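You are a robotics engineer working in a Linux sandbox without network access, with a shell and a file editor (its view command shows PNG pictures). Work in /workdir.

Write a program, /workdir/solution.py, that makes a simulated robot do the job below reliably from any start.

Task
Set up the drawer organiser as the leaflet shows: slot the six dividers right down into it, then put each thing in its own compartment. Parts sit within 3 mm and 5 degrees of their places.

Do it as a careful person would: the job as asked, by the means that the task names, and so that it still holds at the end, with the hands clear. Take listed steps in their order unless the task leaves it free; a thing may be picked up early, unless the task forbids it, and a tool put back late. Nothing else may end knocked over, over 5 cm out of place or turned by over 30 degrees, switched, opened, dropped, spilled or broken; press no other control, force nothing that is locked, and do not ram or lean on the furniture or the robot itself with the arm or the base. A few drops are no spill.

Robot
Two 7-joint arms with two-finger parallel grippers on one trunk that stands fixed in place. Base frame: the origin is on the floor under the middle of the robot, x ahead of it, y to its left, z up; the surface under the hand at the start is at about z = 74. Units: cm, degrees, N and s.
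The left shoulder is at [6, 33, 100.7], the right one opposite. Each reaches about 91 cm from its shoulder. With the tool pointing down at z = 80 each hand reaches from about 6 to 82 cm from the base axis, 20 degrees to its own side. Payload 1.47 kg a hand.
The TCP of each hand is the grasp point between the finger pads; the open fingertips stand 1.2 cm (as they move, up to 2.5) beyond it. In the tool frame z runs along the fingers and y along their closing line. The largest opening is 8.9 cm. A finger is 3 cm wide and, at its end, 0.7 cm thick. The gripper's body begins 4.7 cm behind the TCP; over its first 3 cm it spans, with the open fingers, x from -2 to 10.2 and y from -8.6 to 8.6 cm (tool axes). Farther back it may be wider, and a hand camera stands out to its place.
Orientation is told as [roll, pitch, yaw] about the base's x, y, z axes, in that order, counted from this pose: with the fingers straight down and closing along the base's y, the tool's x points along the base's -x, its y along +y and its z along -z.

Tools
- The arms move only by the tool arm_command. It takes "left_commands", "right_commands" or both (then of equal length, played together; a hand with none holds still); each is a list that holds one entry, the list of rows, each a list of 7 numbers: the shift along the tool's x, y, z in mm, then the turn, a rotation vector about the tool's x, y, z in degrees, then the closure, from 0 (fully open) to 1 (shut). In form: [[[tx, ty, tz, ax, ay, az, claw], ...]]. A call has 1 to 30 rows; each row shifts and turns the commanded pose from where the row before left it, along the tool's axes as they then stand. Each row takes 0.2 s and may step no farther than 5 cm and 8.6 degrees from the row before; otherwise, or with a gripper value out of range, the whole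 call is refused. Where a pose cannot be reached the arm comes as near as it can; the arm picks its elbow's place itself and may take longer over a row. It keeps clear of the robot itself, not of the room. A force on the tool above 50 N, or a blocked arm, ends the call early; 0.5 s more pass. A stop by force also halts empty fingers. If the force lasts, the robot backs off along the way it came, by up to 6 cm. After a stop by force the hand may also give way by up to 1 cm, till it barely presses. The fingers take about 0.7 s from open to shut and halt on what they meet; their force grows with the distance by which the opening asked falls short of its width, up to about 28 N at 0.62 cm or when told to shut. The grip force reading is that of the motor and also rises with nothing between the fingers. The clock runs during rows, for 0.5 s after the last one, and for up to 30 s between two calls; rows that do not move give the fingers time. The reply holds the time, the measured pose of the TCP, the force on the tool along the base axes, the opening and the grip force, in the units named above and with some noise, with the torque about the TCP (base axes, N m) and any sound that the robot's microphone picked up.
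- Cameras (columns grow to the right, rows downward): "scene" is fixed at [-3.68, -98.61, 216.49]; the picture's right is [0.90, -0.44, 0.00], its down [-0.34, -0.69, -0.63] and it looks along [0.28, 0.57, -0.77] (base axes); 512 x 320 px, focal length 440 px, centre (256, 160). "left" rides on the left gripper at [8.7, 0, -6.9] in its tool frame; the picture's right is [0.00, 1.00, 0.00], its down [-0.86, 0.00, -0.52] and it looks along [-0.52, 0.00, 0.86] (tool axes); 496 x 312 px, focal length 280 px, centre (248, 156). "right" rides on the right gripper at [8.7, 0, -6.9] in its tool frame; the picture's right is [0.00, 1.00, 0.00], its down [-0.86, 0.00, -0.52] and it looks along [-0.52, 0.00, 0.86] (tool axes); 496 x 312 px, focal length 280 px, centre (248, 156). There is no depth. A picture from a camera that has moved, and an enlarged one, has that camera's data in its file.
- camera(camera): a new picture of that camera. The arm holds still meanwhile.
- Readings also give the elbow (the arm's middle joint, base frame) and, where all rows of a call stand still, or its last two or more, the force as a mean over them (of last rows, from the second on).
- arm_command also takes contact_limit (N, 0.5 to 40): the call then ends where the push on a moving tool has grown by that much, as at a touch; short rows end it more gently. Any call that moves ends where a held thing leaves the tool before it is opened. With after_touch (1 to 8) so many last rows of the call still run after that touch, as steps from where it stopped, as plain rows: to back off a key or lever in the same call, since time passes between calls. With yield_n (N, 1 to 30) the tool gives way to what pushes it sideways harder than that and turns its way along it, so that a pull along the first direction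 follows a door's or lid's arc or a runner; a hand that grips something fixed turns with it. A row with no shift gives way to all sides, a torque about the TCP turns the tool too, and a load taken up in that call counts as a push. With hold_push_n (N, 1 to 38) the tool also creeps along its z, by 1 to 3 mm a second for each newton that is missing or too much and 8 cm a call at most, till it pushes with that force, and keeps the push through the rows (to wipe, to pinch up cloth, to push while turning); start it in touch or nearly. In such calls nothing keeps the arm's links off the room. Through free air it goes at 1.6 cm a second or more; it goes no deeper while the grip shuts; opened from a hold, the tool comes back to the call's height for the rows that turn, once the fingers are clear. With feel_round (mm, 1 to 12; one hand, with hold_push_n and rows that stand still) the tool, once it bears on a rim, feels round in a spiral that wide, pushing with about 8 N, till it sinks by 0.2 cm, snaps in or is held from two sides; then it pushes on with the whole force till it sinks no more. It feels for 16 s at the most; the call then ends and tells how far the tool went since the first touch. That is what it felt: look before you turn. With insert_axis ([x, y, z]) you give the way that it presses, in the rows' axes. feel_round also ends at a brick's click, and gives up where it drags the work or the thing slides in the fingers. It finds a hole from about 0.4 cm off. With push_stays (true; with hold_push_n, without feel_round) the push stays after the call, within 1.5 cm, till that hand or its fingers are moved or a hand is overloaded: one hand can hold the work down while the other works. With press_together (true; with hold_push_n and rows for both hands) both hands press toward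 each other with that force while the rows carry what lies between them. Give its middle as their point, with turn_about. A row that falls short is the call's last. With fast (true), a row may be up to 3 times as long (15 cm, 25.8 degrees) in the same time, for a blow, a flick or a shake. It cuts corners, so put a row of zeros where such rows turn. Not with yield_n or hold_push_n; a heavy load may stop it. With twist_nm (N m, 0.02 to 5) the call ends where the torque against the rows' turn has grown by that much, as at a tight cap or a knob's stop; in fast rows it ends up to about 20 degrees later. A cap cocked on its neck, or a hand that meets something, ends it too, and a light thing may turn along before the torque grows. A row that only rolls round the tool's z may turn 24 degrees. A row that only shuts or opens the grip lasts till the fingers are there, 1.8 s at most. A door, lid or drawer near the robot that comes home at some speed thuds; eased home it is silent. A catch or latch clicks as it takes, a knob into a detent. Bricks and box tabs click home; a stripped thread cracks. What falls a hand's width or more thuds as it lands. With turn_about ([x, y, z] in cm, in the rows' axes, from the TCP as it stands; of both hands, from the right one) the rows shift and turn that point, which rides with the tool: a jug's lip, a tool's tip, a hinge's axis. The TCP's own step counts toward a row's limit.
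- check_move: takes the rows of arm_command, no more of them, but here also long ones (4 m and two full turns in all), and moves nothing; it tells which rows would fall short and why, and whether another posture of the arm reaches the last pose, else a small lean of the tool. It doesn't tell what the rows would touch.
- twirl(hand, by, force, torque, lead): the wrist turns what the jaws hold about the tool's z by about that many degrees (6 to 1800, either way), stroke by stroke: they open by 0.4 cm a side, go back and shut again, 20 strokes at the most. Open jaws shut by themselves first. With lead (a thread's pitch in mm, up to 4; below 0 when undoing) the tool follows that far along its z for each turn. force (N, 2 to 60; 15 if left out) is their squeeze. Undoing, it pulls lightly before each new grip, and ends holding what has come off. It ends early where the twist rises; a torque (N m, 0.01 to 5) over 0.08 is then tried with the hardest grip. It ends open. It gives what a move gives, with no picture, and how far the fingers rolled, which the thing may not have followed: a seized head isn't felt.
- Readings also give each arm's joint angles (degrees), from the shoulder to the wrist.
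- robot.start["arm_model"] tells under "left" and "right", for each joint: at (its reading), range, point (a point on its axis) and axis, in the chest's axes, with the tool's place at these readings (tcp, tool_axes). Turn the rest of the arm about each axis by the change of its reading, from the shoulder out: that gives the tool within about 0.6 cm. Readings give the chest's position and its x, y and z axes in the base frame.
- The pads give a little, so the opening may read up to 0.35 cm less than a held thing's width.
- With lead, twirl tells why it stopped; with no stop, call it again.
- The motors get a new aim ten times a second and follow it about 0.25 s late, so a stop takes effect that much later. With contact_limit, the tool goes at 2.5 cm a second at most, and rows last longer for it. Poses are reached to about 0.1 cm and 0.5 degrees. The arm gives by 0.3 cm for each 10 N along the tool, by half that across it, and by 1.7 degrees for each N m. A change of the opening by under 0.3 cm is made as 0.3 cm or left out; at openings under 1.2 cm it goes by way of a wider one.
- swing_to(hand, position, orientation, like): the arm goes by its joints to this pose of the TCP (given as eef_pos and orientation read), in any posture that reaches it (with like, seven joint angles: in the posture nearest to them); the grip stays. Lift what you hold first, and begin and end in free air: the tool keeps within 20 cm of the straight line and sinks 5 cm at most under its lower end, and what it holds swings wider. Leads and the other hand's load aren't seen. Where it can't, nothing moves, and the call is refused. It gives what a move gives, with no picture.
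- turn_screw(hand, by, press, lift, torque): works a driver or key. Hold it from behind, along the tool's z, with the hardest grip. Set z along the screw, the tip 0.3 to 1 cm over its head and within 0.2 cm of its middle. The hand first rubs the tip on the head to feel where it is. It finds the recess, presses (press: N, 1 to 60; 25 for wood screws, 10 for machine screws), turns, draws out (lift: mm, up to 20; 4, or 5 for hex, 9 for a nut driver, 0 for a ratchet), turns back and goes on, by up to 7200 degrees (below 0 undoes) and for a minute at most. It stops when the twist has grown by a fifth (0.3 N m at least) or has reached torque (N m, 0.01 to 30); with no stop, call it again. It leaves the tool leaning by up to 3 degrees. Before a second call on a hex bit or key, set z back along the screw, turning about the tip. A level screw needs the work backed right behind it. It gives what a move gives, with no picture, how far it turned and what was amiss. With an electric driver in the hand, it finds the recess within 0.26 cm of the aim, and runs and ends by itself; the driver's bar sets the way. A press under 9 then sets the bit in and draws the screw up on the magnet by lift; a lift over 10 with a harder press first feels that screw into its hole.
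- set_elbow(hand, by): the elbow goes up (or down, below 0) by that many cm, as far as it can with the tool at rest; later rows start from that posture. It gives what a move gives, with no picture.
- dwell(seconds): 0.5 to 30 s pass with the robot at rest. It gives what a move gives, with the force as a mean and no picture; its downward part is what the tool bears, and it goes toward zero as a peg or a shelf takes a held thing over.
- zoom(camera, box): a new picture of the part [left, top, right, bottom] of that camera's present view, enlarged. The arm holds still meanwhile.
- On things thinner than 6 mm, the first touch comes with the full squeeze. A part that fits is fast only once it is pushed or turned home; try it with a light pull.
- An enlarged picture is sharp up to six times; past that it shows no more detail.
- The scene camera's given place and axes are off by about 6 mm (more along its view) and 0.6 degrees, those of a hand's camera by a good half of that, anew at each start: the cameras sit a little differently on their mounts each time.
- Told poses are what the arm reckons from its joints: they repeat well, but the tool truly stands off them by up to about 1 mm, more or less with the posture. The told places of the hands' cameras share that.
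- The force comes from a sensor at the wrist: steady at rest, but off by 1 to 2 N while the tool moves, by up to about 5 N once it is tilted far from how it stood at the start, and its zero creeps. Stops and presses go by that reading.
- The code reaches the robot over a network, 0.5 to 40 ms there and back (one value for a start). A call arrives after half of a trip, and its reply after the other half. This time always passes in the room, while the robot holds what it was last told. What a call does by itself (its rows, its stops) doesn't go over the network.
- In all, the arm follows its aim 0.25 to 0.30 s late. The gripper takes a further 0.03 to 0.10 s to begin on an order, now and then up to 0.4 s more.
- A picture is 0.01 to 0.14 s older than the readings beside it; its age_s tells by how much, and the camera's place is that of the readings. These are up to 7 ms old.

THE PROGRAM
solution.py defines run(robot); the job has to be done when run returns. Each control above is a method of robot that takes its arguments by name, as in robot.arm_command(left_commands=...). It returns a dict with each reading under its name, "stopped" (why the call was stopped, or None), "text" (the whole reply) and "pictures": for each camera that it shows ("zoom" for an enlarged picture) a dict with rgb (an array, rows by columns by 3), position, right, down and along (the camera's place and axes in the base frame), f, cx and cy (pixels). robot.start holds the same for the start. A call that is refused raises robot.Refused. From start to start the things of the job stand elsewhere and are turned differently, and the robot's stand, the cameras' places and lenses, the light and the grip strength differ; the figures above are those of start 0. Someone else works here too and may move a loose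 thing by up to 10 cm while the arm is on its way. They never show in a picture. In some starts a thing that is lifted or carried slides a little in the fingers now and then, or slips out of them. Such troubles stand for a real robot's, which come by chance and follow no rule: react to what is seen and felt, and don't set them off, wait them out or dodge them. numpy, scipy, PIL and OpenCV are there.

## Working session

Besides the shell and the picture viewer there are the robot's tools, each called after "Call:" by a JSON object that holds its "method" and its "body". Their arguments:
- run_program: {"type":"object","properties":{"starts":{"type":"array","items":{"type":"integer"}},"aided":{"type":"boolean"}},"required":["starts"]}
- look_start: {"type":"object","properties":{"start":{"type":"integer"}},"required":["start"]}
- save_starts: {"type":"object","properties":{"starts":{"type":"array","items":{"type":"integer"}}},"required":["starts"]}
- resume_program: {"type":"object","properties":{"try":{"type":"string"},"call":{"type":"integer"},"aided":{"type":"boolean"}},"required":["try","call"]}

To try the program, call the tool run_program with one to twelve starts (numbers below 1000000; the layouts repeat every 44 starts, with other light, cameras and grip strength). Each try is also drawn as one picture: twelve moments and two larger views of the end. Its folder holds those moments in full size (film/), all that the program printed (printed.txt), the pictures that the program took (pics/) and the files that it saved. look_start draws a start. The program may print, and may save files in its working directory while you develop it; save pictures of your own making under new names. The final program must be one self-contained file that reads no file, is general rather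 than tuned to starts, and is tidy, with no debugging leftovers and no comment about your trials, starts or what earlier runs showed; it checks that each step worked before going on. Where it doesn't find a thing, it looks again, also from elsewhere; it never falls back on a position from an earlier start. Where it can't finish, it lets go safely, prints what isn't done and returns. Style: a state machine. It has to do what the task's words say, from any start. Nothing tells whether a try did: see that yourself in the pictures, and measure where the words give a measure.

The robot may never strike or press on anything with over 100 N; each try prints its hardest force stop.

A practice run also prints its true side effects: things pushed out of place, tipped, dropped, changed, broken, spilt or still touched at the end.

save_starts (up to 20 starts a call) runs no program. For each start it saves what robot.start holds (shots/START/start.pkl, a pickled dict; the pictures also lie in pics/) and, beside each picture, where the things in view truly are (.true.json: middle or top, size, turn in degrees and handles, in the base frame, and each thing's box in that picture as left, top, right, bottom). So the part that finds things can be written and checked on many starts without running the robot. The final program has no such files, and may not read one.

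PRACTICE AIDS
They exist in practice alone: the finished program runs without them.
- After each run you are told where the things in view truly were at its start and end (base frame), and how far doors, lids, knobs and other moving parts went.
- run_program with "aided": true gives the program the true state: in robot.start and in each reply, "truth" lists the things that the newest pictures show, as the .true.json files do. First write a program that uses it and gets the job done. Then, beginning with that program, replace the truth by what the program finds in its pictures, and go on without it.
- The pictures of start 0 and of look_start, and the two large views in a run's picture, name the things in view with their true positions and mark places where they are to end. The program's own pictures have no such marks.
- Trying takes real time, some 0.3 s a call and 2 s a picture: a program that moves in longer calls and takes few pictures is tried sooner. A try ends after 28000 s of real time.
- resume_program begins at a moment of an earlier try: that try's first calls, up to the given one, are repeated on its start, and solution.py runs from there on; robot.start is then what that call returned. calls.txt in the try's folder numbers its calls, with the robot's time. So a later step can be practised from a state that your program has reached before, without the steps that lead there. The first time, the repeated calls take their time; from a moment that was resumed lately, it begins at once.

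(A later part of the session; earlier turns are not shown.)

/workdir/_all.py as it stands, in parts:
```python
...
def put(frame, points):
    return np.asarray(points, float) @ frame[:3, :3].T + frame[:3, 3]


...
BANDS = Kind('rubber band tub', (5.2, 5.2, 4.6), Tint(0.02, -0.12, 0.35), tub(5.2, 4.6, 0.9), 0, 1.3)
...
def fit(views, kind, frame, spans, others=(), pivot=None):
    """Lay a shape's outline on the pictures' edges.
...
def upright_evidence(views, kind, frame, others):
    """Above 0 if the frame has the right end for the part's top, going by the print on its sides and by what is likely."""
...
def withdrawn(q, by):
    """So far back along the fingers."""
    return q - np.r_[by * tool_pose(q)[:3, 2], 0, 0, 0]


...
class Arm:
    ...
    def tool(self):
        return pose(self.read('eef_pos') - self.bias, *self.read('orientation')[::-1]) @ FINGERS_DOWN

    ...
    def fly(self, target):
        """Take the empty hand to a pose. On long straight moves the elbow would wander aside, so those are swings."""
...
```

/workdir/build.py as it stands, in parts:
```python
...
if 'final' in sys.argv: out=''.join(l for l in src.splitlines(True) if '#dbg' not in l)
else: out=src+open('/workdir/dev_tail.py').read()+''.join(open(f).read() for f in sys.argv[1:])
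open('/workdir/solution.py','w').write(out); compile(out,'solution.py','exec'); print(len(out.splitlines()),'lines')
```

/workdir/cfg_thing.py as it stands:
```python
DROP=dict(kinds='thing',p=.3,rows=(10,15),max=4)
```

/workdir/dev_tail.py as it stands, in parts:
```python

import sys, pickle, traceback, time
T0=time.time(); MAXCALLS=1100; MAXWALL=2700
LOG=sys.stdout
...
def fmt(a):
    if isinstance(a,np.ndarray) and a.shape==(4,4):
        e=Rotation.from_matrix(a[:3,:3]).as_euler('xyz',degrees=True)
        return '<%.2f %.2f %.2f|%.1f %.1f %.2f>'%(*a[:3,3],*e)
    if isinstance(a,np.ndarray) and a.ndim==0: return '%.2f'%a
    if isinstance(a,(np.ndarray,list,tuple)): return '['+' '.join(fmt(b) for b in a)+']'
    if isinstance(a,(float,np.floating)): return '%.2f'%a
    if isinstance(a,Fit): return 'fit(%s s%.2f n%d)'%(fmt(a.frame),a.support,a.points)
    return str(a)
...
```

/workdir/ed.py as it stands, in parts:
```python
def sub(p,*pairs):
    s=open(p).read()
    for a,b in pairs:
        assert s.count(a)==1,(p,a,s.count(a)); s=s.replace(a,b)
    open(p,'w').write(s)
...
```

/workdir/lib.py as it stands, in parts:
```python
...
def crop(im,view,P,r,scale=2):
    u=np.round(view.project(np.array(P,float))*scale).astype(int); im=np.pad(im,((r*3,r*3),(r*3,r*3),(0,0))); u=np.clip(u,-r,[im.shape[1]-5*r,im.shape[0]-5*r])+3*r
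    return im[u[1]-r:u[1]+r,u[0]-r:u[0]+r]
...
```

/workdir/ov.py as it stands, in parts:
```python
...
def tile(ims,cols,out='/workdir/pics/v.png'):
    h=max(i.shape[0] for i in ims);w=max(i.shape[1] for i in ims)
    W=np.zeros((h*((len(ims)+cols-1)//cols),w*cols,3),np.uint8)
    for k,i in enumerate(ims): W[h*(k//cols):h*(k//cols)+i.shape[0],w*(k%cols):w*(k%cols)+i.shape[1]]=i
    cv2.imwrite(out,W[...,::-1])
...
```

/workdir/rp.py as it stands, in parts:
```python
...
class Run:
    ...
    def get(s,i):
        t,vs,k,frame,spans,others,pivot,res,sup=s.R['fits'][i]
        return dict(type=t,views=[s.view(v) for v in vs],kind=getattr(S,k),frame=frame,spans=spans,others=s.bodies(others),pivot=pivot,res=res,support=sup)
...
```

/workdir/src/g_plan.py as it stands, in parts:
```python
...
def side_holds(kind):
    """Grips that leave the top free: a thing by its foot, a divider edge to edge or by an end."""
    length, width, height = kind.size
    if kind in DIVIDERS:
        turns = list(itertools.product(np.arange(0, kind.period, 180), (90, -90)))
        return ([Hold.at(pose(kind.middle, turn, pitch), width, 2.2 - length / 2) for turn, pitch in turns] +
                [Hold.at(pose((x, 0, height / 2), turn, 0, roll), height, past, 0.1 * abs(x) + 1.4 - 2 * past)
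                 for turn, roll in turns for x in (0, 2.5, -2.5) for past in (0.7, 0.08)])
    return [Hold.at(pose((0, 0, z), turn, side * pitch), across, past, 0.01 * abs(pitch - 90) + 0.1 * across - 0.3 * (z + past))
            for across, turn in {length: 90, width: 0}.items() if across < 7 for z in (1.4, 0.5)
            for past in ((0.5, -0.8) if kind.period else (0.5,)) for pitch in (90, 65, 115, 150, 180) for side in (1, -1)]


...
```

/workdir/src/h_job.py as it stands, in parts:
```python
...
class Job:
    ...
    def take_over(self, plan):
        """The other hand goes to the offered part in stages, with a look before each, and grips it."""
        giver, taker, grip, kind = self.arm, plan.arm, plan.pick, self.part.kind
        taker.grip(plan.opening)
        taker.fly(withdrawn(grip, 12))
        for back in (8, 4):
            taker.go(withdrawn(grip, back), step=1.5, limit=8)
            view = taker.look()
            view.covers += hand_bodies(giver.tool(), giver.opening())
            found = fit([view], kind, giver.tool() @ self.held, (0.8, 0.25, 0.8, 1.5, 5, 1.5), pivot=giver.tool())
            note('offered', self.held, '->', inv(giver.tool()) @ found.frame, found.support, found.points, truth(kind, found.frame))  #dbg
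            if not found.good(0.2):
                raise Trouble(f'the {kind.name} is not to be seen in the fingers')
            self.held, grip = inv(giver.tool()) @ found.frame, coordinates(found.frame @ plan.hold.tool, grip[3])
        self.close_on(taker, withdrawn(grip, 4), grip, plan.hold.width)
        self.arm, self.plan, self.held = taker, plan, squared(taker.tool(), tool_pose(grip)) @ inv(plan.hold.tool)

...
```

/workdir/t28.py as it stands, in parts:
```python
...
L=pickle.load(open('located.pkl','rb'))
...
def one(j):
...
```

View /workdir/runs/020_start0/film.png

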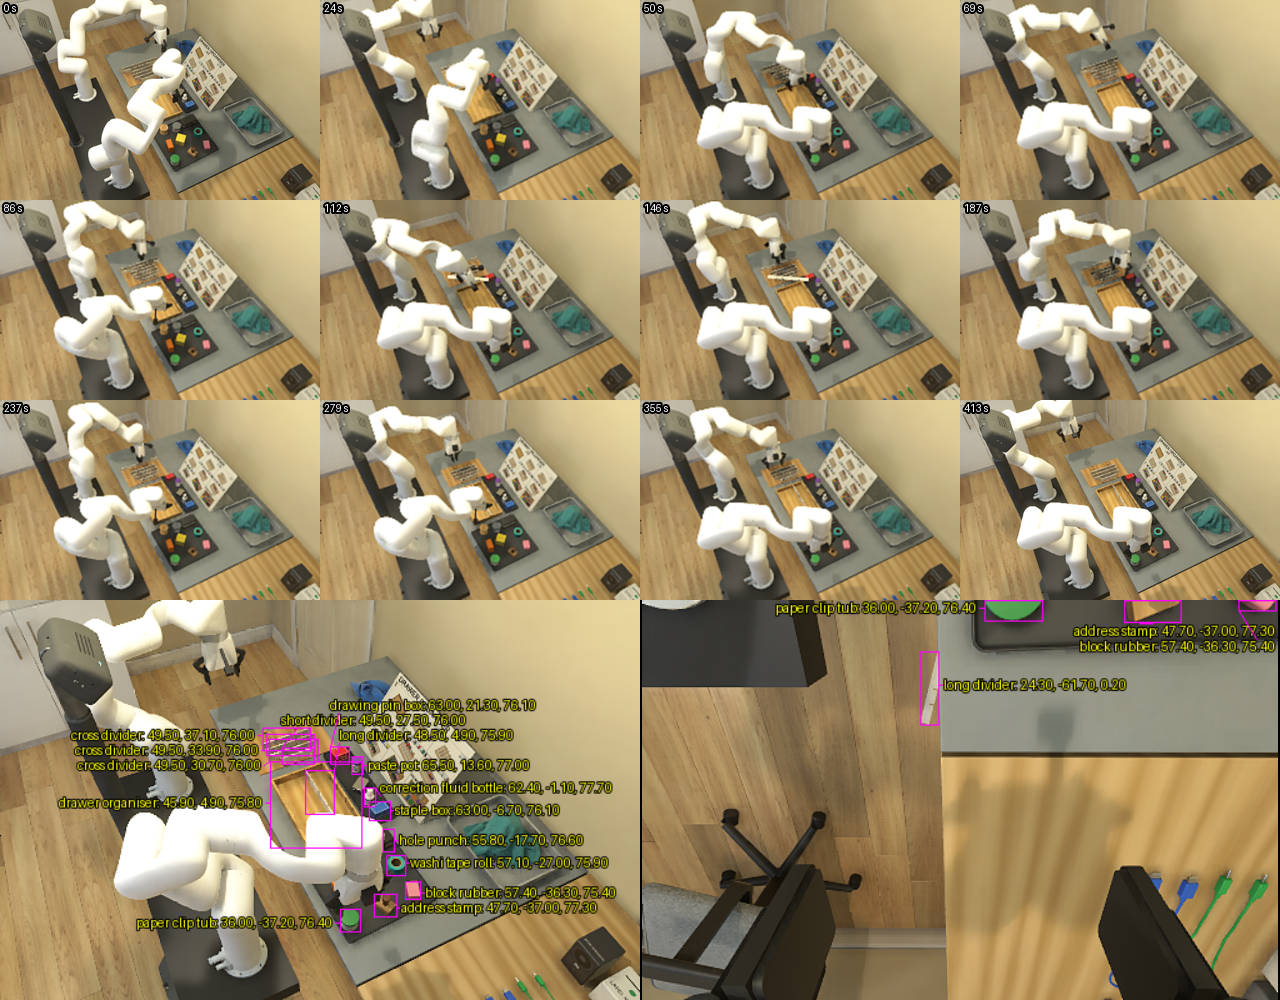

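```bash
cd /workdir; python - <<'E'
from ed import *
sub('src/g_plan.py',('''        turns = list(itertools.product(np.arange(0, kind.period, 180), (90, -90)))
''','''        turns = list(itertools.product(np.arange(0, kind.period, 180), (90, -90)))
        places = [0, *np.outer((2.5, length / 2 - 2.5, length / 2 - 0.3), (1, -1)).flat]
'''),('for x in (0, 2.5, -2.5) for past','for x in places for past'))
sub('src/h_job.py',('''        taker.fly(withdrawn(grip, 12))
''','''        taker.fly(withdrawn(grip, 12))
        tries = []
'''),('''            found = fit([view], kind, giver.tool() @ self.held, (0.8, 0.25, 0.8, 1.5, 5, 1.5), pivot=giver.tool())
''','''            tries.append(fit([view], kind, giver.tool() @ self.held, (0.8, 0.25, 0.8, 1.5, 5, 1.5), pivot=giver.tool()))
            found = max(tries, key=lambda found: found.support + 0.15 * (found is tries[-1]))
'''))
E
cat > t33.py <<'E'
from t28 import *
for n,i in (('020_start6',74),('020_start4',116),('020_start0',33)):
    g=Run(n).get(i); L.append((n,i,g['res'],g['support'],0)); print(one(len(L)-1))
for j in (1,5,6,8): print(one(j))
E
OMP_NUM_THREADS=1 python t33.py
```

```text
81 6:74 long divi t90 z1.9 [-31.45 1.40] 1.2s  > l w2.8 [180   0   0] > r w0.4 [-180    0  -45] > l w0.4 [270 -45   0]
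82 4:116 cross div t90 z0.2 [-16.48 1.96] 0.4s NONE
83 0:33 long divi t90 z3.8 [-20.88 2.11] 1.4s  > l w2.8 [148   0   0] > r w0.4 [-180    0  -45] > l w0.4 [90 45  0]
1 0:35 cross div t90 z2.0 [-27.75 2.90] 0.3s NONE
5 13:41 cross div t90 z0.2 [-18.54 0.84] 0.3s  > l w2.8 [177   0   0] > r w0.4 [-180    0  -45] > l w0.4 [270 -45   0]
6 16:20 long divi t90 z3.7 [-26.54 3.73] 1.4s  > l w2.8 [169   0   0] > r w0.4 [-180    0  -45] > l w0.4 [270 -45   0]
8 17:20 long divi t90 z3.6 [-27.72 4.30] 1.4s  > l w2.8 [169   0   0] > r w0.4 [-180    0  -45] > l w0.4 [270 -45   0]
```

```bash
cd /workdir; python - <<'E'
from ed import *
sub('src/g_plan.py',('length / 2 - 0.3), (1, -1))','length / 2 + 0.3), (1, -1))'))
sub('dev_tail.py',('import sys, pickle, traceback, time\n','import sys, pickle, traceback, time, warnings\n'),("        e=Rotation.from_matrix(a[:3,:3]).as_euler('xyz',degrees=True)\n","        with warnings.catch_warnings():\n            warnings.simplefilter('ignore'); e=Rotation.from_matrix(a[:3,:3]).as_euler('xyz',degrees=True)\n"))
E
OMP_NUM_THREADS=1 python t33.py | head -3; echo "DROP=dict(kinds='thing',p=.35,rows=(10,15),max=4)" > cfg_thing.py; python build.py cfg_thing.py tail_drop.py
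```

```text
81 6:74 long divi t90 z1.9 [-31.45 1.40] 0.8s  > l w2.8 [180   0   0] > r w0.4 [-180    0  -45] > l w0.4 [270 -45   0]
82 4:116 cross div t90 z0.2 [-16.48 1.96] 0.3s  > l w2.8 [178   0   0] > r w0.4 [-180    0  -45] > l w0.4 [90 45  0]
83 0:33 long divi t90 z3.8 [-20.88 2.11] 0.9s  > l w2.8 [148   0   0] > r w0.4 [-180    0  -45] > l w0.4 [90 45  0]
1834 lines
```

Call:
{"method": "run_program", "body": {"starts": [4,9,13,18,21,24], "aided": true}}

```text
start 4: the program ran to its end; ended at 1614 s after 816 calls; force stops 0; side effects: none; picture: runs/021_start4/film.png
truly, at the start (base frame, cm): drawer organiser middle [48.9, 18.0, 75.8], turned -91.0 degrees; long divider middle [54.8, 53.7, 76.0], turned 0.0 degrees; long divider middle [54.8, 50.5, 76.0], turned 0.0 degrees; cross divider middle [54.8, 47.3, 76.0], turned 0.0 degrees; cross divider middle [54.9, 44.1, 76.0], turned 0.0 degrees; cross divider middle [54.9, 40.9, 76.0], turned 0.0 degrees; short divider middle [54.9, 37.7, 76.0], turned 0.0 degrees; memo cube middle [57.0, -16.9, 76.5], turned -82.0 degrees; staple box middle [68.0, 3.3, 76.1], turned -87.0 degrees; paper clip tub middle [44.3, -25.2, 76.4], turned -90.0 degrees; hole punch middle [62.8, -6.2, 76.6], turned 0.0 degrees; address stamp middle [56.3, -26.8, 77.3], turned -159.0 degrees; correction fluid bottle middle [69.6, 9.2, 77.7], turned -162.0 degrees; battery carton middle [44.0, -16.0, 77.0], turned -102.0 degrees; paste pot middle [68.0, 24.3, 77.0], turned -90.0 degrees; block rubber middle [63.8, -24.8, 75.4], turned -115.0 degrees
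truly, at the end (base frame, cm): drawer organiser middle [49.0, 17.9, 75.8], turned -92.0 degrees; long divider middle [46.4, 17.9, 75.9], turned -92.0 degrees; long divider middle [51.6, 17.8, 75.9], turned -92.0 degrees; cross divider middle [49.1, 21.1, 75.9], turned -2.0 degrees; cross divider middle [49.3, 25.9, 75.9], turned -2.0 degrees; cross divider middle [48.9, 14.7, 75.9], turned -2.0 degrees; short divider middle [51.9, 9.8, 75.9], turned -1.0 degrees; staple box middle [43.2, 23.6, 76.2], turned -92.0 degrees; hole punch middle [42.6, 9.3, 76.7], turned 88.0 degrees; correction fluid bottle middle [49.1, 23.5, 77.8], turned -164.0 degrees; battery carton middle [49.0, 17.9, 77.1], turned -92.0 degrees; paste pot middle [48.9, 12.3, 77.1], turned -92.0 degrees; block rubber middle [48.7, 6.6, 75.5], turned -92.0 degrees; washi tape roll middle [55.3, 28.9, 76.0], turned -28.0 degrees; drawing pin box middle [55.2, 23.3, 76.2], turned -92.0 degrees; rubber band tub middle [55.0, 17.6, 76.8], turned 171.0 degrees
Place: the right hand was stopped: forced drop in row 13
Place: the left hand was stopped: forced drop in row 12
Place: the right hand was stopped: forced drop in row 12
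Pick: the rubber band tub is not where it was
Place: the left hand was stopped: forced drop in row 13
All parts are in their places.

start 9: the program ran to its end; ended at 2077 s after 984 calls; force stops 0; side effects: none; picture: runs/021_start9/film.png
truly, at the start (base frame, cm): drawer organiser middle [52.7, 10.6, 75.8], turned -89.0 degrees; long divider middle [59.5, 48.5, 76.0], turned 0.0 degrees; long divider middle [59.5, 45.3, 76.0], turned 0.0 degrees; cross divider middle [59.5, 42.1, 76.0], turned 0.0 degrees; cross divider middle [59.5, 38.9, 76.0], turned 0.0 degrees; cross divider middle [59.5, 35.7, 76.0], turned 0.0 degrees; short divider middle [59.5, 32.5, 76.0], turned 0.0 degrees; memo cube middle [59.6, -19.8, 76.5], turned -176.0 degrees; staple box middle [73.0, -1.7, 76.1], turned -87.0 degrees; paper clip tub middle [49.3, -30.2, 76.4], turned -90.0 degrees; hole punch middle [67.8, -11.2, 76.6], turned 0.0 degrees; address stamp middle [59.0, -30.2, 77.3], turned -70.0 degrees; correction fluid bottle middle [73.0, 5.3, 77.7], turned -90.0 degrees; battery carton middle [49.0, -21.0, 77.0], turned -102.0 degrees; paste pot middle [73.0, 19.3, 77.0], turned -90.0 degrees; block rubber middle [66.3, -28.9, 75.4], turned 78.0 degrees
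truly, at the end (base frame, cm): drawer organiser middle [52.7, 10.6, 75.8], turned -89.0 degrees; long divider middle [50.1, 10.6, 75.9], turned -89.0 degrees; long divider middle [55.3, 10.7, 75.9], turned -89.0 degrees; cross divider middle [52.5, 18.6, 75.9], turned 1.0 degrees; cross divider middle [52.8, 7.4, 75.9], turned 1.0 degrees; cross divider middle [52.7, 13.8, 75.9], turned 1.0 degrees; short divider middle [56.0, 2.7, 75.9], turned 1.0 degrees; memo cube middle [46.5, 21.7, 76.6], turned -179.0 degrees; staple box middle [46.6, 16.1, 76.2], turned -89.0 degrees; paper clip tub middle [46.7, 10.5, 76.5], turned -43.0 degrees; hole punch middle [46.8, 1.7, 76.7], turned 91.0 degrees; address stamp middle [52.5, 21.8, 77.4], turned -88.0 degrees; correction fluid bottle middle [52.6, 16.2, 77.8], turned -92.0 degrees; battery carton middle [52.8, 10.6, 77.1], turned -88.0 degrees; paste pot middle [52.9, 5.1, 77.1], turned -104.0 degrees; block rubber middle [53.0, -0.5, 75.5], turned 91.0 degrees
Pick: the washi tape roll is not where it was
Place: the right hand was stopped: forced drop in row 11
Pick: the left hand was stopped: stopped in row 7 (left hand): the held thing left the tool; the commanded pose is now the measured one
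Place: the right hand was stopped: forced drop in row 11
Decide: there is no way to grip the twine spool
Decide: there is no way to grip the twine spool
Place: the right hand was stopped: forced drop in row 11
Decide: there is no way to grip the rubber band tub
Decide: there is no way to grip the rubber band tub
Place: the right hand was stopped: forced drop in row 14
Place: the right hand was stopped: stopped in row 7 (right hand): the force on the tool changed by as much as was asked; the commanded pose now lies on the row's line, as far along as the tool got
Pick: the left hand was stopped: stopped in row 17 (left hand): the force on the tool changed by as much as was asked; the commanded pose now lies on the row's line, as far along as the tool got
Place: the left hand was stopped: stopped in row 8 (left hand): the force on the tool changed by as much as was asked; the commanded pose now lies on the row's line, as far along as the tool got
Decide: there is no way to grip the rubber band tub
Decide: there is no way to grip the rubber band tub
Decide: there is no way to grip the rubber band tub
Not done: twine spool, rubber band tub

start 13: the program ran to its end; ended at 1729 s after 860 calls; force stops 0; side effects: none; picture: runs/021_start13/film.png
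truly, at the start (base frame, cm): drawer organiser middle [55.3, 14.0, 75.8], turned -94.0 degrees; long divider middle [59.5, 53.5, 76.0], turned 0.0 degrees; long divider middle [59.5, 50.3, 76.0], turned 0.0 degrees; cross divider middle [59.5, 47.1, 76.0], turned 0.0 degrees; cross divider middle [59.5, 43.9, 76.0], turned 0.0 degrees; cross divider middle [59.5, 40.7, 76.0], turned 0.0 degrees; short divider middle [59.5, 37.5, 76.0], turned 0.0 degrees; memo cube middle [52.4, -19.6, 76.5], turned 92.0 degrees; staple box middle [73.0, 3.3, 76.1], turned -87.0 degrees; paper clip tub middle [48.6, -27.7, 76.4], turned -89.0 degrees; hole punch middle [66.8, -8.4, 76.6], turned 1.0 degrees; address stamp middle [60.4, -18.1, 77.3], turned 96.0 degrees; correction fluid bottle middle [76.0, 8.9, 77.7], turned -64.0 degrees; battery carton middle [45.5, -20.1, 77.0], turned 100.0 degrees; paste pot middle [73.0, 24.3, 77.0], turned -90.0 degrees; block rubber middle [68.1, -27.0, 75.4], turned -114.0 degrees
truly, at the end (base frame, cm): drawer organiser middle [55.3, 13.9, 75.8], turned -94.0 degrees; long divider middle [52.7, 14.1, 75.9], turned -94.0 degrees; long divider middle [57.9, 13.8, 75.9], turned -94.0 degrees; cross divider middle [55.1, 10.8, 75.9], turned -4.0 degrees; cross divider middle [55.9, 21.9, 75.9], turned -4.0 degrees; cross divider middle [55.5, 17.2, 75.9], turned -4.0 degrees; short divider middle [57.9, 5.7, 75.9], turned -4.0 degrees; memo cube middle [50.1, 25.6, 76.6], turned 86.0 degrees; staple box middle [49.7, 19.9, 76.2], turned -95.0 degrees; paper clip tub middle [49.4, 14.4, 76.5], turned -79.0 degrees; hole punch middle [48.6, 5.6, 76.7], turned 86.0 degrees; address stamp middle [56.1, 25.1, 77.4], turned 86.0 degrees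; correction fluid bottle middle [55.7, 19.5, 77.8], turned -68.0 degrees; battery carton middle [55.3, 14.0, 77.1], turned 86.0 degrees; paste pot middle [55.1, 8.4, 77.1], turned -11.0 degrees; block rubber middle [54.6, 2.7, 75.5], turned -94.0 degrees
Place: the left hand was stopped: forced drop in row 12
Place: the right hand was stopped: forced drop in row 12
Place: the left hand was stopped: stopped in row 7 (left hand): the held thing left the tool; the commanded pose is now the measured one
Place: the right hand was stopped: forced drop in row 12
Pick: the twine spool is not where it was
Decide: there is no way to grip the twine spool
Place: the left hand was stopped: forced drop in row 12
All parts are in their places.

start 18: the program ran to its end; ended at 1485 s after 768 calls; force stops 0; side effects: none; picture: runs/021_start18/film.png
truly, at the start (base frame, cm): drawer organiser middle [49.9, 5.8, 75.8], turned -93.0 degrees; long divider middle [54.5, 43.5, 76.0], turned 0.0 degrees; long divider middle [54.5, 40.3, 76.0], turned 0.0 degrees; cross divider middle [54.5, 37.1, 76.0], turned 0.0 degrees; cross divider middle [54.5, 33.9, 76.0], turned 0.0 degrees; cross divider middle [54.5, 30.7, 76.0], turned 0.0 degrees; short divider middle [54.5, 27.5, 76.0], turned 0.0 degrees; memo cube middle [51.3, -26.7, 76.5], turned 120.0 degrees; staple box middle [68.0, -6.7, 76.1], turned -87.0 degrees; paper clip tub middle [44.3, -35.2, 76.4], turned -90.0 degrees; hole punch middle [62.8, -16.2, 76.6], turned 0.0 degrees; address stamp middle [54.0, -35.2, 77.3], turned -70.0 degrees; correction fluid bottle middle [68.0, 0.3, 77.7], turned -90.0 degrees; battery carton middle [44.0, -26.0, 77.0], turned -102.0 degrees; paste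 pot middle [68.0, 14.3, 77.0], turned -90.0 degrees; block rubber middle [60.4, -36.1, 75.4], turned -101.0 degrees
truly, at the end (base frame, cm): drawer organiser middle [49.8, 5.7, 75.8], turned -93.0 degrees; long divider middle [47.2, 5.9, 75.9], turned -93.0 degrees; long divider middle [52.5, 5.6, 75.9], turned -93.0 degrees; cross divider middle [50.3, 13.7, 75.9], turned -3.0 degrees; cross divider middle [49.7, 2.5, 75.9], turned -3.0 degrees; cross divider middle [50.0, 8.9, 75.9], turned -3.0 degrees; short divider middle [52.5, -2.4, 75.9], turned -3.0 degrees; memo cube middle [44.4, 17.3, 76.6], turned 87.0 degrees; staple box middle [44.2, 11.6, 76.2], turned -92.0 degrees; paper clip tub middle [43.9, 6.0, 76.5], turned -62.0 degrees; hole punch middle [43.4, -2.7, 76.7], turned 87.0 degrees; address stamp middle [50.5, 17.0, 77.4], turned -93.0 degrees; correction fluid bottle middle [50.3, 11.3, 77.8], turned -25.0 degrees; battery carton middle [49.8, 5.6, 77.1], turned -93.0 degrees; paste pot middle [49.6, 0.2, 77.1], turned -95.0 degrees; block rubber middle [49.2, -5.4, 75.5], turned -92.0 degrees
Place: the right hand was stopped: forced drop in row 14
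Place: the right hand was stopped: forced drop in row 10
Pick: the paste pot is not where it was
Place: the right hand was stopped: forced drop in row 14
Place: the left hand was stopped: forced drop in row 14
All parts are in their places.

start 21: the program ran to its end; ended at 1411 s after 740 calls; force stops 0; side effects: none; picture: runs/021_start21/film.png
truly, at the start (base frame, cm): drawer organiser middle [48.0, -3.8, 75.8], turned -83.0 degrees; long divider middle [55.3, 34.2, 76.0], turned 2.0 degrees; long divider middle [55.3, 31.0, 76.0], turned 2.0 degrees; cross divider middle [55.4, 27.8, 76.0], turned 2.0 degrees; cross divider middle [55.5, 24.6, 76.0], turned 2.0 degrees; cross divider middle [55.6, 21.4, 76.0], turned 2.0 degrees; short divider middle [55.7, 18.2, 76.0], turned 2.0 degrees; memo cube middle [53.9, -37.6, 76.5], turned -11.0 degrees; staple box middle [68.0, -16.7, 76.1], turned -87.0 degrees; paper clip tub middle [42.5, -44.8, 76.4], turned -159.0 degrees; hole punch middle [62.8, -26.2, 76.6], turned 0.0 degrees; address stamp middle [49.9, -45.2, 77.3], turned -113.0 degrees; correction fluid bottle middle [70.7, -9.6, 77.7], turned -51.0 degrees; battery carton middle [44.0, -36.0, 77.0], turned -102.0 degrees; paste pot middle [68.0, 4.3, 77.0], turned -90.0 degrees; block rubber middle [63.8, -44.8, 75.4], turned -115.0 degrees
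truly, at the end (base frame, cm): drawer organiser middle [48.0, -3.8, 75.8], turned -83.0 degrees; long divider middle [45.4, -4.2, 75.9], turned -83.0 degrees; long divider middle [50.6, -3.5, 75.9], turned -83.0 degrees; cross divider middle [47.0, 4.1, 75.9], turned 7.0 degrees; cross divider middle [48.4, -7.0, 75.9], turned 7.0 degrees; cross divider middle [47.6, -0.7, 75.9], turned 7.0 degrees; short divider middle [52.0, -11.4, 75.9], turned 7.0 degrees; memo cube middle [40.7, 6.5, 76.6], turned 6.0 degrees; staple box middle [41.5, 1.0, 76.2], turned -83.0 degrees; hole punch middle [43.0, -13.4, 76.7], turned 97.0 degrees; address stamp middle [46.7, 7.3, 77.4], turned -83.0 degrees; correction fluid bottle middle [47.3, 1.7, 77.8], turned -45.0 degrees; battery carton middle [48.1, -3.9, 77.1], turned -83.0 degrees; paste pot middle [48.6, -9.5, 77.1], turned -98.0 degrees; block rubber middle [49.3, -14.9, 75.5], turned -85.0 degrees; washi tape roll middle [52.7, 8.0, 76.0], turned -83.0 degrees
Place: the left hand was stopped: forced drop in row 10
Pick: the twine spool is not where it was
Place: the right hand was stopped: forced drop in row 12
Pick: the rubber band tub is not where it was
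Place: the right hand was stopped: forced drop in row 12
Place: the right hand was stopped: forced drop in row 11
All parts are in their places.

start 24: the program ran to its end; ended at 1502 s after 754 calls; force stops 0; side effects: none; picture: runs/021_start24/film.png
truly, at the start (base frame, cm): drawer organiser middle [44.6, 11.3, 75.8], turned -90.0 degrees; long divider middle [49.5, 48.5, 76.0], turned 0.0 degrees; long divider middle [49.5, 45.3, 76.0], turned 0.0 degrees; cross divider middle [49.5, 42.1, 76.0], turned 0.0 degrees; cross divider middle [49.5, 38.9, 76.0], turned 0.0 degrees; cross divider middle [49.5, 35.7, 76.0], turned 0.0 degrees; short divider middle [49.5, 32.5, 76.0], turned 0.0 degrees; memo cube middle [45.3, -22.3, 76.5], turned -54.0 degrees; staple box middle [64.5, -1.3, 76.1], turned -76.0 degrees; paper clip tub middle [37.4, -33.2, 76.4], turned 122.0 degrees; hole punch middle [56.8, -11.6, 76.6], turned 1.0 degrees; address stamp middle [49.2, -31.9, 77.3], turned 120.0 degrees; correction fluid bottle middle [63.5, 6.8, 77.7], turned 55.0 degrees; battery carton middle [36.2, -23.1, 77.0], turned -60.0 degrees; paste pot middle [61.5, 19.7, 77.0], turned 113.0 degrees; block rubber middle [56.7, -30.3, 75.4], turned -151.0 degrees
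truly, at the end (base frame, cm): drawer organiser middle [44.7, 11.3, 75.8], turned -90.0 degrees; long divider middle [42.1, 11.3, 75.9], turned -89.0 degrees; long divider middle [47.3, 11.3, 75.9], turned -89.0 degrees; cross divider middle [44.6, 19.3, 75.9], turned 1.0 degrees; cross divider middle [44.7, 8.1, 75.9], turned 0.0 degrees; cross divider middle [44.6, 14.5, 75.9], turned 1.0 degrees; short divider middle [47.8, 3.3, 75.9], turned 0.0 degrees; memo cube middle [38.6, 22.4, 76.6], turned 0.0 degrees; staple box middle [38.7, 16.9, 76.2], turned -91.0 degrees; paper clip tub middle [38.7, 11.2, 76.5], turned 168.0 degrees; hole punch middle [38.7, 2.4, 76.7], turned 90.0 degrees; address stamp middle [44.6, 22.5, 77.4], turned 91.0 degrees; correction fluid bottle middle [44.5, 16.9, 77.8], turned 54.0 degrees; battery carton middle [44.6, 11.3, 77.1], turned -90.0 degrees; paste pot middle [44.7, 5.7, 77.1], turned 29.0 degrees; block rubber middle [44.8, 0.1, 75.5], turned -88.0 degrees
Place: the right hand was stopped: forced drop in row 14
Place: the left hand was stopped: forced drop in row 12
Pick: the twine spool is not where it was
Place: the right hand was stopped: forced drop in row 14
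Place: the left hand was stopped: forced drop in row 10
All parts are in their places.
```

```bash
cd /workdir; python score.py 021; for s in 9 13; do echo "=== $s"; grep -E "DROPPED|TROUBLE|fallen|offered|HAND_OVER|plan.*offer" runs/021_start$s/log.txt | cut -c1-170 | head -48; done; for s in 4 18 21 24; do echo "=== $s"; grep -E "DROPPED|fallen|HAND_OVER|not where|above.*s0\.[0-3]" runs/021_start$s/log.txt | cut -c1-150 ; done
```

```text
021_start4 wall 1422 mean 0.6 max 1.3 nudges 2 blocked 1 troubles 5 []
021_start9 wall 1817 mean 0.5 max 1.4 nudges 2 blocked 1 troubles 16 []
021_start13 wall 1509 mean 0.8 max 2.1 nudges 1 blocked 2 troubles 7 ['paste pot 2.1mm 0deg z-0.0 t0']
021_start18 wall 1338 mean 1.0 max 1.8 nudges 2 blocked 0 troubles 5 ['correction fluid bottle 1.8mm 0deg z-0.0 t0']
021_start21 wall 1242 mean 0.9 max 1.8 nudges 0 blocked 0 troubles 6 ['paper clip tub 1.8mm 0deg z0.0 t0', 'hole punch 1.7mm 0deg z0.0 t0']
021_start24 wall 1362 mean 0.5 max 1.5 nudges 2 blocked 0 troubles 5 []
=== 9
c295 f111 TROUBLE the washi tape roll is not where it was
c327 f127 DROPPED washi tape roll row 11
c327 f127 TROUBLE the right hand was stopped: forced drop in row 11
c346 f140 fallen washi tape roll fit(<67.40 -22.78 76.99|78.7 -90.0 -64.10> s0.88 n429) tilt 90.00 
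c346 f140 plan left  1.61 w 5.20 6.80 hold <0.00 0.00 4.02|0.0 0.0 -75.00> pick [45.00 1.54 90.44 180.00 0.00 45.00] offer [45.00 -1.54 89.81 -270.00 -45.00 0.00] place [
c356 f142 == HAND_OVER washi tape roll 713.90 wall 697
c361 f143 offered <1.45 -0.00 1.66|-89.3 75.0 90.69> -> <1.44 0.05 1.63|-87.7 74.8 92.49> 0.88 203 
c363 f144 offered <1.44 0.05 1.63|-87.7 74.8 92.49> -> <1.51 0.06 1.62|-88.1 74.8 92.09> 0.80 221 
c387 f152 TROUBLE the left hand was stopped: stopped in row 7 (left hand): the held thing left the tool; the commanded pose is now the measured one
c406 f165 fallen drawing pin box fit(<72.94 26.45 74.36|-0.0 0.0 2.25> s0.78 n1450) tilt 0.00 
c441 f175 DROPPED twine spool row 11
c441 f175 TROUBLE the right hand was stopped: forced drop in row 11
c460 f185 fallen twine spool fit(<54.27 -10.77 76.88|1.2 -82.1 -84.84> s0.75 n550) tilt 82.14 
c460 f185 TROUBLE there is no way to grip the twine spool
c478 f194 fallen twine spool fit(<54.28 -10.73 76.89|81.9 5.7 -174.21> s0.79 n580) tilt 81.89 
c478 f194 TROUBLE there is no way to grip the twine spool
c499 f198 DROPPED rubber band tub row 11
c499 f198 TROUBLE the right hand was stopped: forced drop in row 11
c514 f212 fallen rubber band tub fit(<59.02 -3.29 76.80|-85.7 0.2 1.28> s0.66 n438) tilt 85.69 
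c514 f212 TROUBLE there is no way to grip the rubber band tub
c530 f225 fallen rubber band tub fit(<59.00 -3.25 76.84|-86.1 -1.1 0.92> s0.66 n449) tilt 86.09 
c530 f225 TROUBLE there is no way to grip the rubber band tub
c548 f228 DROPPED block rubber row 14
c548 f228 TROUBLE the right hand was stopped: forced drop in row 14
c569 f239 fallen block rubber fit(<58.59 -12.32 74.45|0.0 -0.0 87.36> s0.89 n277) tilt 0.00 TRUE-[0.01 -0.08 -0.05] yaw -0 tilt 0
c784 f320 fallen twine spool fit(<53.22 -10.65 76.89|-9.6 82.0 74.36> s0.76 n586) tilt 82.08 
c784 f320 plan right  0.16 w 5.00 6.60 hold <0.00 0.00 5.56|0.0 0.0 0.00> pick [45.00 -2.09 91.51 -90.00 45.00 0.00] offer [45.00 2.09 89.81 270.00 -45.00 0.00] place [58
c796 f322 == HAND_OVER twine spool 1650.10 wall 1471
c802 f323 offered <1.45 0.00 1.81|0.0 -89.6 0.00> -> <1.37 0.06 1.83|-0.5 -89.1 0.49> 0.63 212 
c804 f324 offered <1.37 0.06 1.83|-0.5 -89.1 0.49> -> <1.37 0.06 1.84|-0.5 -89.1 0.49> 0.63 212 
c813 f326 TROUBLE the right hand was stopped: stopped in row 7 (right hand): the force on the tool changed by as much as was asked; the commanded pose now lies on the row
c836 f335 fallen twine spool fit(<54.19 0.19 78.95|80.8 -12.7 -93.58> s0.74 n573) tilt 80.98 
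c836 f335 plan right  0.22 w 5.00 6.60 hold <0.00 0.00 5.56|0.0 0.0 45.00> pick [45.00 -2.09 91.51 -270.00 -45.00 -0.00] offer [45.00 2.09 89.81 270.00 -45.00 -0.00] plac
c845 f337 TROUBLE the left hand was stopped: stopped in row 17 (left hand): the force on the tool changed by as much as was asked; the commanded pose now lies on the row'
c862 f350 fallen twine spool fit(<54.22 0.21 78.97|81.4 -0.0 -95.20> s0.75 n581) tilt 81.40 
c862 f350 plan left  0.15 w 5.00 6.60 hold <0.00 0.00 5.56|0.0 0.0 0.00> pick [45.00 2.09 91.51 202.21 -20.70 40.89] offer [45.00 -2.09 89.81 -270.00 -45.00 0.00] place [
c873 f352 == HAND_OVER twine spool 1822.30 wall 1619
c878 f353 offered <1.38 0.00 1.79|-90.2 30.0 89.91> -> <1.28 0.07 1.73|-88.9 30.0 92.01> 0.72 203 
c880 f354 offered <1.28 0.07 1.73|-88.9 30.0 92.01> -> <1.42 0.09 1.70|-88.8 30.1 91.51> 0.66 247 
c888 f356 TROUBLE the left hand was stopped: stopped in row 8 (left hand): the force on the tool changed by as much as was asked; the commanded pose now lies on the row's
c909 f370 fallen rubber band tub fit(<58.91 -3.25 76.83|-23.8 86.1 66.98> s0.67 n448) tilt 86.44 
c909 f370 TROUBLE there is no way to grip the rubber band tub
c927 f384 fallen rubber band tub fit(<58.90 -3.25 76.79|86.1 1.6 -179.45> s0.63 n450) tilt 86.10 
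c927 f384 TROUBLE there is no way to grip the rubber band tub
c945 f398 fallen rubber band tub fit(<58.92 -3.26 76.82|86.1 0.3 -178.86> s0.65 n449) tilt 86.13 
c945 f398 TROUBLE there is no way to grip the rubber band tub
=== 13
c252 f105 DROPPED stamp tin row 12
c252 f105 TROUBLE the left hand was stopped: forced drop in row 12
c265 f118 fallen stamp tin fit(<65.50 11.77 77.10|-2.7 -62.7 -179.74> s0.68 n386) tilt 62.77 
c265 f118 plan right  1.26 w 5.70 7.30 hold <0.00 1.47 -2.04|-180.0 30.0 -90.00> pick [44.78 -2.89 91.68 -172.52 10.82 -55.03] offer [45.22 2.89 91.48 221.47 -44.19 38.26
c265 f118 plan left  3.74 w 5.70 7.30 hold <0.00 0.87 3.55|-0.0 24.0 90.00> pick [45.00 2.81 93.11 270.00 -63.00 0.00] offer [45.00 -2.81 93.42 -90.00 63.00 0.00] place [
c275 f120 == HAND_OVER stamp tin 502.20 wall 461
c280 f121 offered <-1.28 0.00 3.74|180.0 65.3 180.00> -> <-1.07 -0.28 3.62|179.3 64.5 179.13> 0.93 73 
c282 f122 offered <-1.07 -0.28 3.62|179.3 64.5 179.13> -> <-1.08 -0.38 3.63|179.6 64.5 179.55> 0.94 86 
c287 f122 == HAND_OVER stamp tin 532.00 wall 488
c292 f123 offered <-0.28 0.00 2.55|-29.9 0.0 -90.00> -> <0.08 -0.02 2.18|-29.4 -0.1 -90.26> 0.91 184 
c294 f124 offered <0.08 -0.02 2.18|-29.4 -0.1 -90.26> -> <0.08 -0.02 2.18|-29.4 -0.1 -90.26> 0.91 184 
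c345 f135 DROPPED washi tape roll row 12
c345 f135 TROUBLE the right hand was stopped: forced drop in row 12
c364 f149 fallen washi tape roll fit(<60.74 -8.81 79.01|-1.5 -3.0 -141.79> s0.96 n321) tilt 3.35 
c376 f151 TROUBLE the left hand was stopped: stopped in row 7 (left hand): the held thing left the tool; the commanded pose is now the measured one
c392 f164 fallen washi tape roll fit(<59.67 -3.15 76.16|-2.7 41.8 -93.89> s0.96 n248) tilt 41.87 
c392 f164 plan right  0.82 w 5.20 6.80 hold <-0.22 -0.83 -0.99|180.0 30.0 75.00> pick [44.80 -1.73 91.31 -163.82 19.76 -49.36] offer [45.20 1.73 90.98 226.82 -43.23 32.73
c392 f164 plan left  2.58 w 5.20 6.80 hold <-0.78 -0.45 3.83|0.0 24.0 -150.00> pick [45.12 2.43 93.33 218.73 -53.52 45.07] offer [44.88 -2.43 93.04 -134.14 57.19 -39.20] 
c405 f166 == HAND_OVER washi tape roll 809.50 wall 760
c411 f167 offered <-1.29 -0.00 2.30|-180.0 -65.0 -0.00> -> <-1.34 0.00 2.30|-179.8 -65.4 -0.08> 0.98 64 
c413 f168 offered <-1.34 0.00 2.30|-179.8 -65.4 -0.08> -> <-1.33 -0.01 2.30|180.0 -65.5 0.28> 0.97 74 
c418 f168 == HAND_OVER washi tape roll 842.00 wall 790
c423 f169 offered <-0.29 0.00 1.33|28.9 -7.4 103.10> -> <-0.31 -0.11 1.88|35.2 -8.7 102.39> 0.86 232 
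c425 f170 offered <-0.31 -0.11 1.88|35.2 -8.7 102.39> -> <-0.27 -0.14 1.68|32.0 -7.5 103.22> 0.81 276 
c477 f186 DROPPED twine spool row 12
c477 f186 TROUBLE the right hand was stopped: forced drop in row 12
c496 f199 fallen twine spool fit(<59.45 1.55 75.53|37.9 36.5 46.80> s0.27 n491) tilt 50.67 
c516 f211 TROUBLE the twine spool is not where it was
c534 f217 fallen twine spool fit(<48.23 -15.10 76.98|90.0 -0.0 -127.50> s0.82 n606) tilt 90.00 
c534 f217 TROUBLE there is no way to grip the twine spool
c598 f236 DROPPED paste pot row 12
c598 f236 TROUBLE the left hand was stopped: forced drop in row 12
c611 f250 fallen paste pot fit(<77.18 23.29 76.32|-90.0 0.0 99.26> s0.63 n364) tilt 90.00 TRUE-[0.09 0.13 -0.22] yaw 0 tilt 87
c611 f250 plan right  0.15 w 3.60 5.20 hold <0.00 0.00 6.12|0.0 0.0 0.00> pick [45.00 -2.35 91.79 -190.73 -10.55 -44.01] offer [45.00 2.35 89.81 270.00 -45.00 -0.00] plac
c619 f252 == HAND_OVER paste pot 1266.10 wall 1157
c624 f253 offered <1.40 -0.00 1.96|89.8 15.0 -90.06> -> <1.61 -0.13 2.12|92.2 15.0 -89.67> 0.87 133 TRUE-[0.15 -0.22 0.03] yaw 0 tilt 43
c626 f254 offered <1.61 -0.13 2.12|92.2 15.0 -89.67> -> <1.56 -0.17 2.16|92.5 15.1 -89.84> 0.82 166 TRUE-[0.18 -0.17 0.02] yaw 0 tilt 43
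c818 f320 fallen twine spool fit(<44.59 -12.31 77.00|-90.0 0.0 -127.51> s0.81 n587) tilt 90.00 
c818 f320 plan right  0.22 w 5.00 6.60 hold <0.00 0.00 5.56|0.0 0.0 -90.00> pick [45.00 -2.09 90.70 -270.00 -45.00 -0.00] offer [45.00 2.09 89.00 90.00 45.00 -0.00] place
c829 f322 == HAND_OVER twine spool 1663.70 wall 1461
c834 f323 offered <-1.41 0.00 1.76|89.7 -0.0 90.00> -> <-1.48 -0.02 1.70|88.9 0.1 90.52> 0.79 219 
c836 f324 offered <-1.48 -0.02 1.70|88.9 0.1 90.52> -> <-1.49 -0.04 1.75|89.4 0.1 90.68> 0.83 267 
=== 4
c76 f30 above long divider low fit(<54.78 53.70 74.60|0.0 0.0 0.33> s0.33 n336) [-0.02 -0.02 0.00] TRUE-[0.02 -0.00 0.00] yaw -0 tilt 0
c300 f111 DROPPED washi tape roll row 13
c319 f122 fallen washi tape roll fit(<55.94 1.71 76.15|-25.4 53.7 -121.92> s0.97 n281) tilt 57.66 
c371 f140 DROPPED drawing pin box row 12
c386 f154 fallen drawing pin box fit(<57.92 25.26 77.53|0.0 -0.0 0.89> s0.76 n1457) tilt 0.00 
c423 f164 DROPPED twine spool row 14
c440 f176 fallen twine spool fit(<51.06 3.16 77.61|-0.0 0.0 18.36> s0.77 n871) tilt 0.00 
c464 f186 above rubber band tub low fit(<51.92 -7.11 74.40|0.0 0.0 0.00> s0.14 n268) [0.08 -0.41 0.00] 
c464 f186 TROUBLE the rubber band tub is not where it was
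c498 f199 DROPPED rubber band tub row 13
c511 f212 fallen rubber band tub fit(<49.26 2.21 76.06|-54.9 -31.7 158.66> s0.50 n424) tilt 60.73 
c519 f214 above rubber band tub low fit(<49.24 2.07 76.06|-54.9 -31.7 158.66> s0.39 n207) [-0.00 -0.00 0.00] 
=== 18
c271 f103 DROPPED washi tape roll row 14
c290 f112 fallen washi tape roll fit(<62.76 -7.71 76.54|-90.0 -0.0 82.93> s0.80 n287) tilt 90.00 
c301 f114 == HAND_OVER washi tape roll 575.20 wall 577
c361 f132 DROPPED twine spool row 10
c380 f144 fallen twine spool fit(<41.49 -16.90 76.96|-90.0 -0.0 -5.25> s0.68 n626) tilt 90.00 
c391 f146 == HAND_OVER twine spool 763.70 wall 741
c466 f172 above paste pot high fit(<67.93 13.82 74.40|0.0 0.0 0.00> s0.19 n164) [-0.08 -0.50 0.00] TRUE-[1.17 3.28 0.00] yaw 0 tilt 0
c466 f172 TROUBLE the paste pot is not where it was
c540 f199 DROPPED address stamp row 14
c559 f211 fallen address stamp fit(<52.74 -17.26 74.45|0.0 0.0 101.79> s0.91 n725) tilt 0.00 TRUE-[-0.04 0.06 -0.05] yaw 0 tilt 0
c594 f221 DROPPED correction fluid bottle row 14
c607 f233 fallen correction fluid bottle fit(<51.63 11.35 75.69|49.2 -24.5 -82.44> s0.88 n274) tilt 53.49 TRUE-[-0.04 0.09 -0.06] yaw 0 tilt 54
=== 21
c295 f111 DROPPED drawing pin box row 10
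c308 f124 fallen drawing pin box fit(<60.55 7.08 74.78|3.8 -14.5 14.03> s0.62 n1354) tilt 14.96 
c341 f134 above twine spool low fit(<45.09 -27.63 74.40|0.0 0.0 0.00> s0.15 n298) [0.85 -0.84 0.00] 
c341 f134 TROUBLE the twine spool is not where it was
c373 f148 DROPPED twine spool row 12
c392 f162 fallen twine spool fit(<45.78 -25.71 76.96|83.5 -3.1 -169.62> s0.66 n556) tilt 83.50 
c400 f164 == HAND_OVER twine spool 759.20 wall 710
c430 f173 above rubber band tub high fit(<54.82 -27.84 74.40|0.0 0.0 0.00> s0.20 n205) [0.91 -1.07 0.00] 
c430 f173 TROUBLE the rubber band tub is not where it was
c481 f194 DROPPED block rubber row 12
c502 f207 fallen block rubber fit(<56.96 -33.16 74.47|-0.0 -0.0 72.46> s0.86 n210) tilt 0.00 TRUE-[0.04 -0.04 -0.07] yaw -0 tilt 0
c555 f225 DROPPED battery carton row 11
c574 f239 fallen battery carton fit(<44.58 -25.07 74.44|-0.0 -0.0 -90.09> s0.82 n808) tilt 0.00 TRUE-[0.02 -0.03 -0.04] yaw 0 tilt 0
=== 24
c275 f106 DROPPED washi tape roll row 14
c290 f116 fallen washi tape roll fit(<54.39 -3.61 76.60|71.1 -40.6 61.76> s0.94 n359) tilt 75.76 
c301 f118 == HAND_OVER washi tape roll 584.80 wall 578
c340 f128 DROPPED drawing pin box row 12
c355 f141 fallen drawing pin box fit(<53.99 19.45 77.64|-0.0 0.0 -179.58> s0.84 n1479) tilt 0.00 
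c383 f150 above twine spool high fit(<37.77 -15.42 74.40|0.0 0.0 0.00> s0.15 n245) [0.64 -0.08 0.00] 
c383 f150 TROUBLE the twine spool is not where it was
c432 f172 DROPPED rubber band tub row 14
c447 f186 fallen rubber band tub fit(<50.28 11.76 78.92|-180.0 0.0 -172.67> s0.79 n278) tilt 180.00 
c459 f188 == HAND_OVER rubber band tub 913.00 wall 876
c472 f190 == HAND_OVER rubber band tub 944.80 wall 908
c534 f208 DROPPED paste pot row 10
c547 f218 fallen paste pot fit(<58.20 14.98 76.74|172.3 84.9 171.52> s0.62 n383) tilt 95.01 TRUE-[0.11 -0.04 -0.01] yaw 0 tilt 98
c552 f220 above paste pot low fit(<58.21 15.03 76.74|172.3 84.9 171.52> s0.32 n199) [-0.00 0.00 0.00] TRUE-[0.10 -0.09 -0.01] yaw 0 tilt 98
c555 f220 == HAND_OVER paste pot 1117.80 wall 1064
```

```bash
cd /workdir; grep -E "located" runs/021_start24/log.txt | cut -c1-200; cat > t34.py <<'E'
from rp import *
ims=[]
def strip(n,i,f=None,sc=3):
    g=Run(n).get(i); f=g['res'] if f is None else f; k=g['kind']
    for v in g['views']:
        im=cv2.resize((v.rgb**.8*255).astype(np.uint8),None,fx=sc,fy=sc,interpolation=cv2.INTER_CUBIC)
        im=crop(im,v,put(f,k.middle),140,sc).copy(); cv2.putText(im,'%s %s'%(k.name[:9],i),(2,12),0,.45,(255,255,0)); ims.append(im)
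    return g
g=strip('021_start24',186); print(upright_evidence(g['views'],BANDS,g['res'],g['others']))
r=Run('021_start24'); last=[i for i,f in enumerate(r.R['fits']) if f[2]=='BANDS']; print(last[-8:])
strip('021_start24',last[-1]); strip('021_start24',last[-2]); strip('021_start24',last[0]) if 0 else 0
r=Run('021_start18'); last=[i for i,f in enumerate(r.R['fits']) if f[2]=='BANDS']; strip('021_start18',last[-1]); strip('021_start18',last[-2])
tile(ims,5)
E
python t34.py
```

```text
c290 f116    located [[2.58 0.94 75 [55.49 -4.56 76.96]] [2.28 0.91 104 [55.49 -4.55 76.97]] [0.74 0.37 104 [54.85 -4.08 77.24]]]
c355 f140    located [[2.58 0.81 0 [53.99 19.47 79.33]] [1.86 0.77 179 [53.96 19.43 79.41]] [1.45 0.57 91 [54.00 19.48 79.56]]]
c447 f185    located [[1.54 0.55 3 [50.26 11.78 76.52]] [1.45 0.72 178 [50.26 11.75 76.63]] [1.23 0.51 12 [49.46 11.67 77.53]]]
c547 f217    located [[2.21 0.62 95 [60.79 14.94 76.51]] [1.53 0.49 84 [60.82 14.98 76.55]] [0.94 0.41 118 [60.42 15.17 76.40]]]
2.6001005242568684
[190, 191, 192, 194, 195, 197, 198, 293]
```

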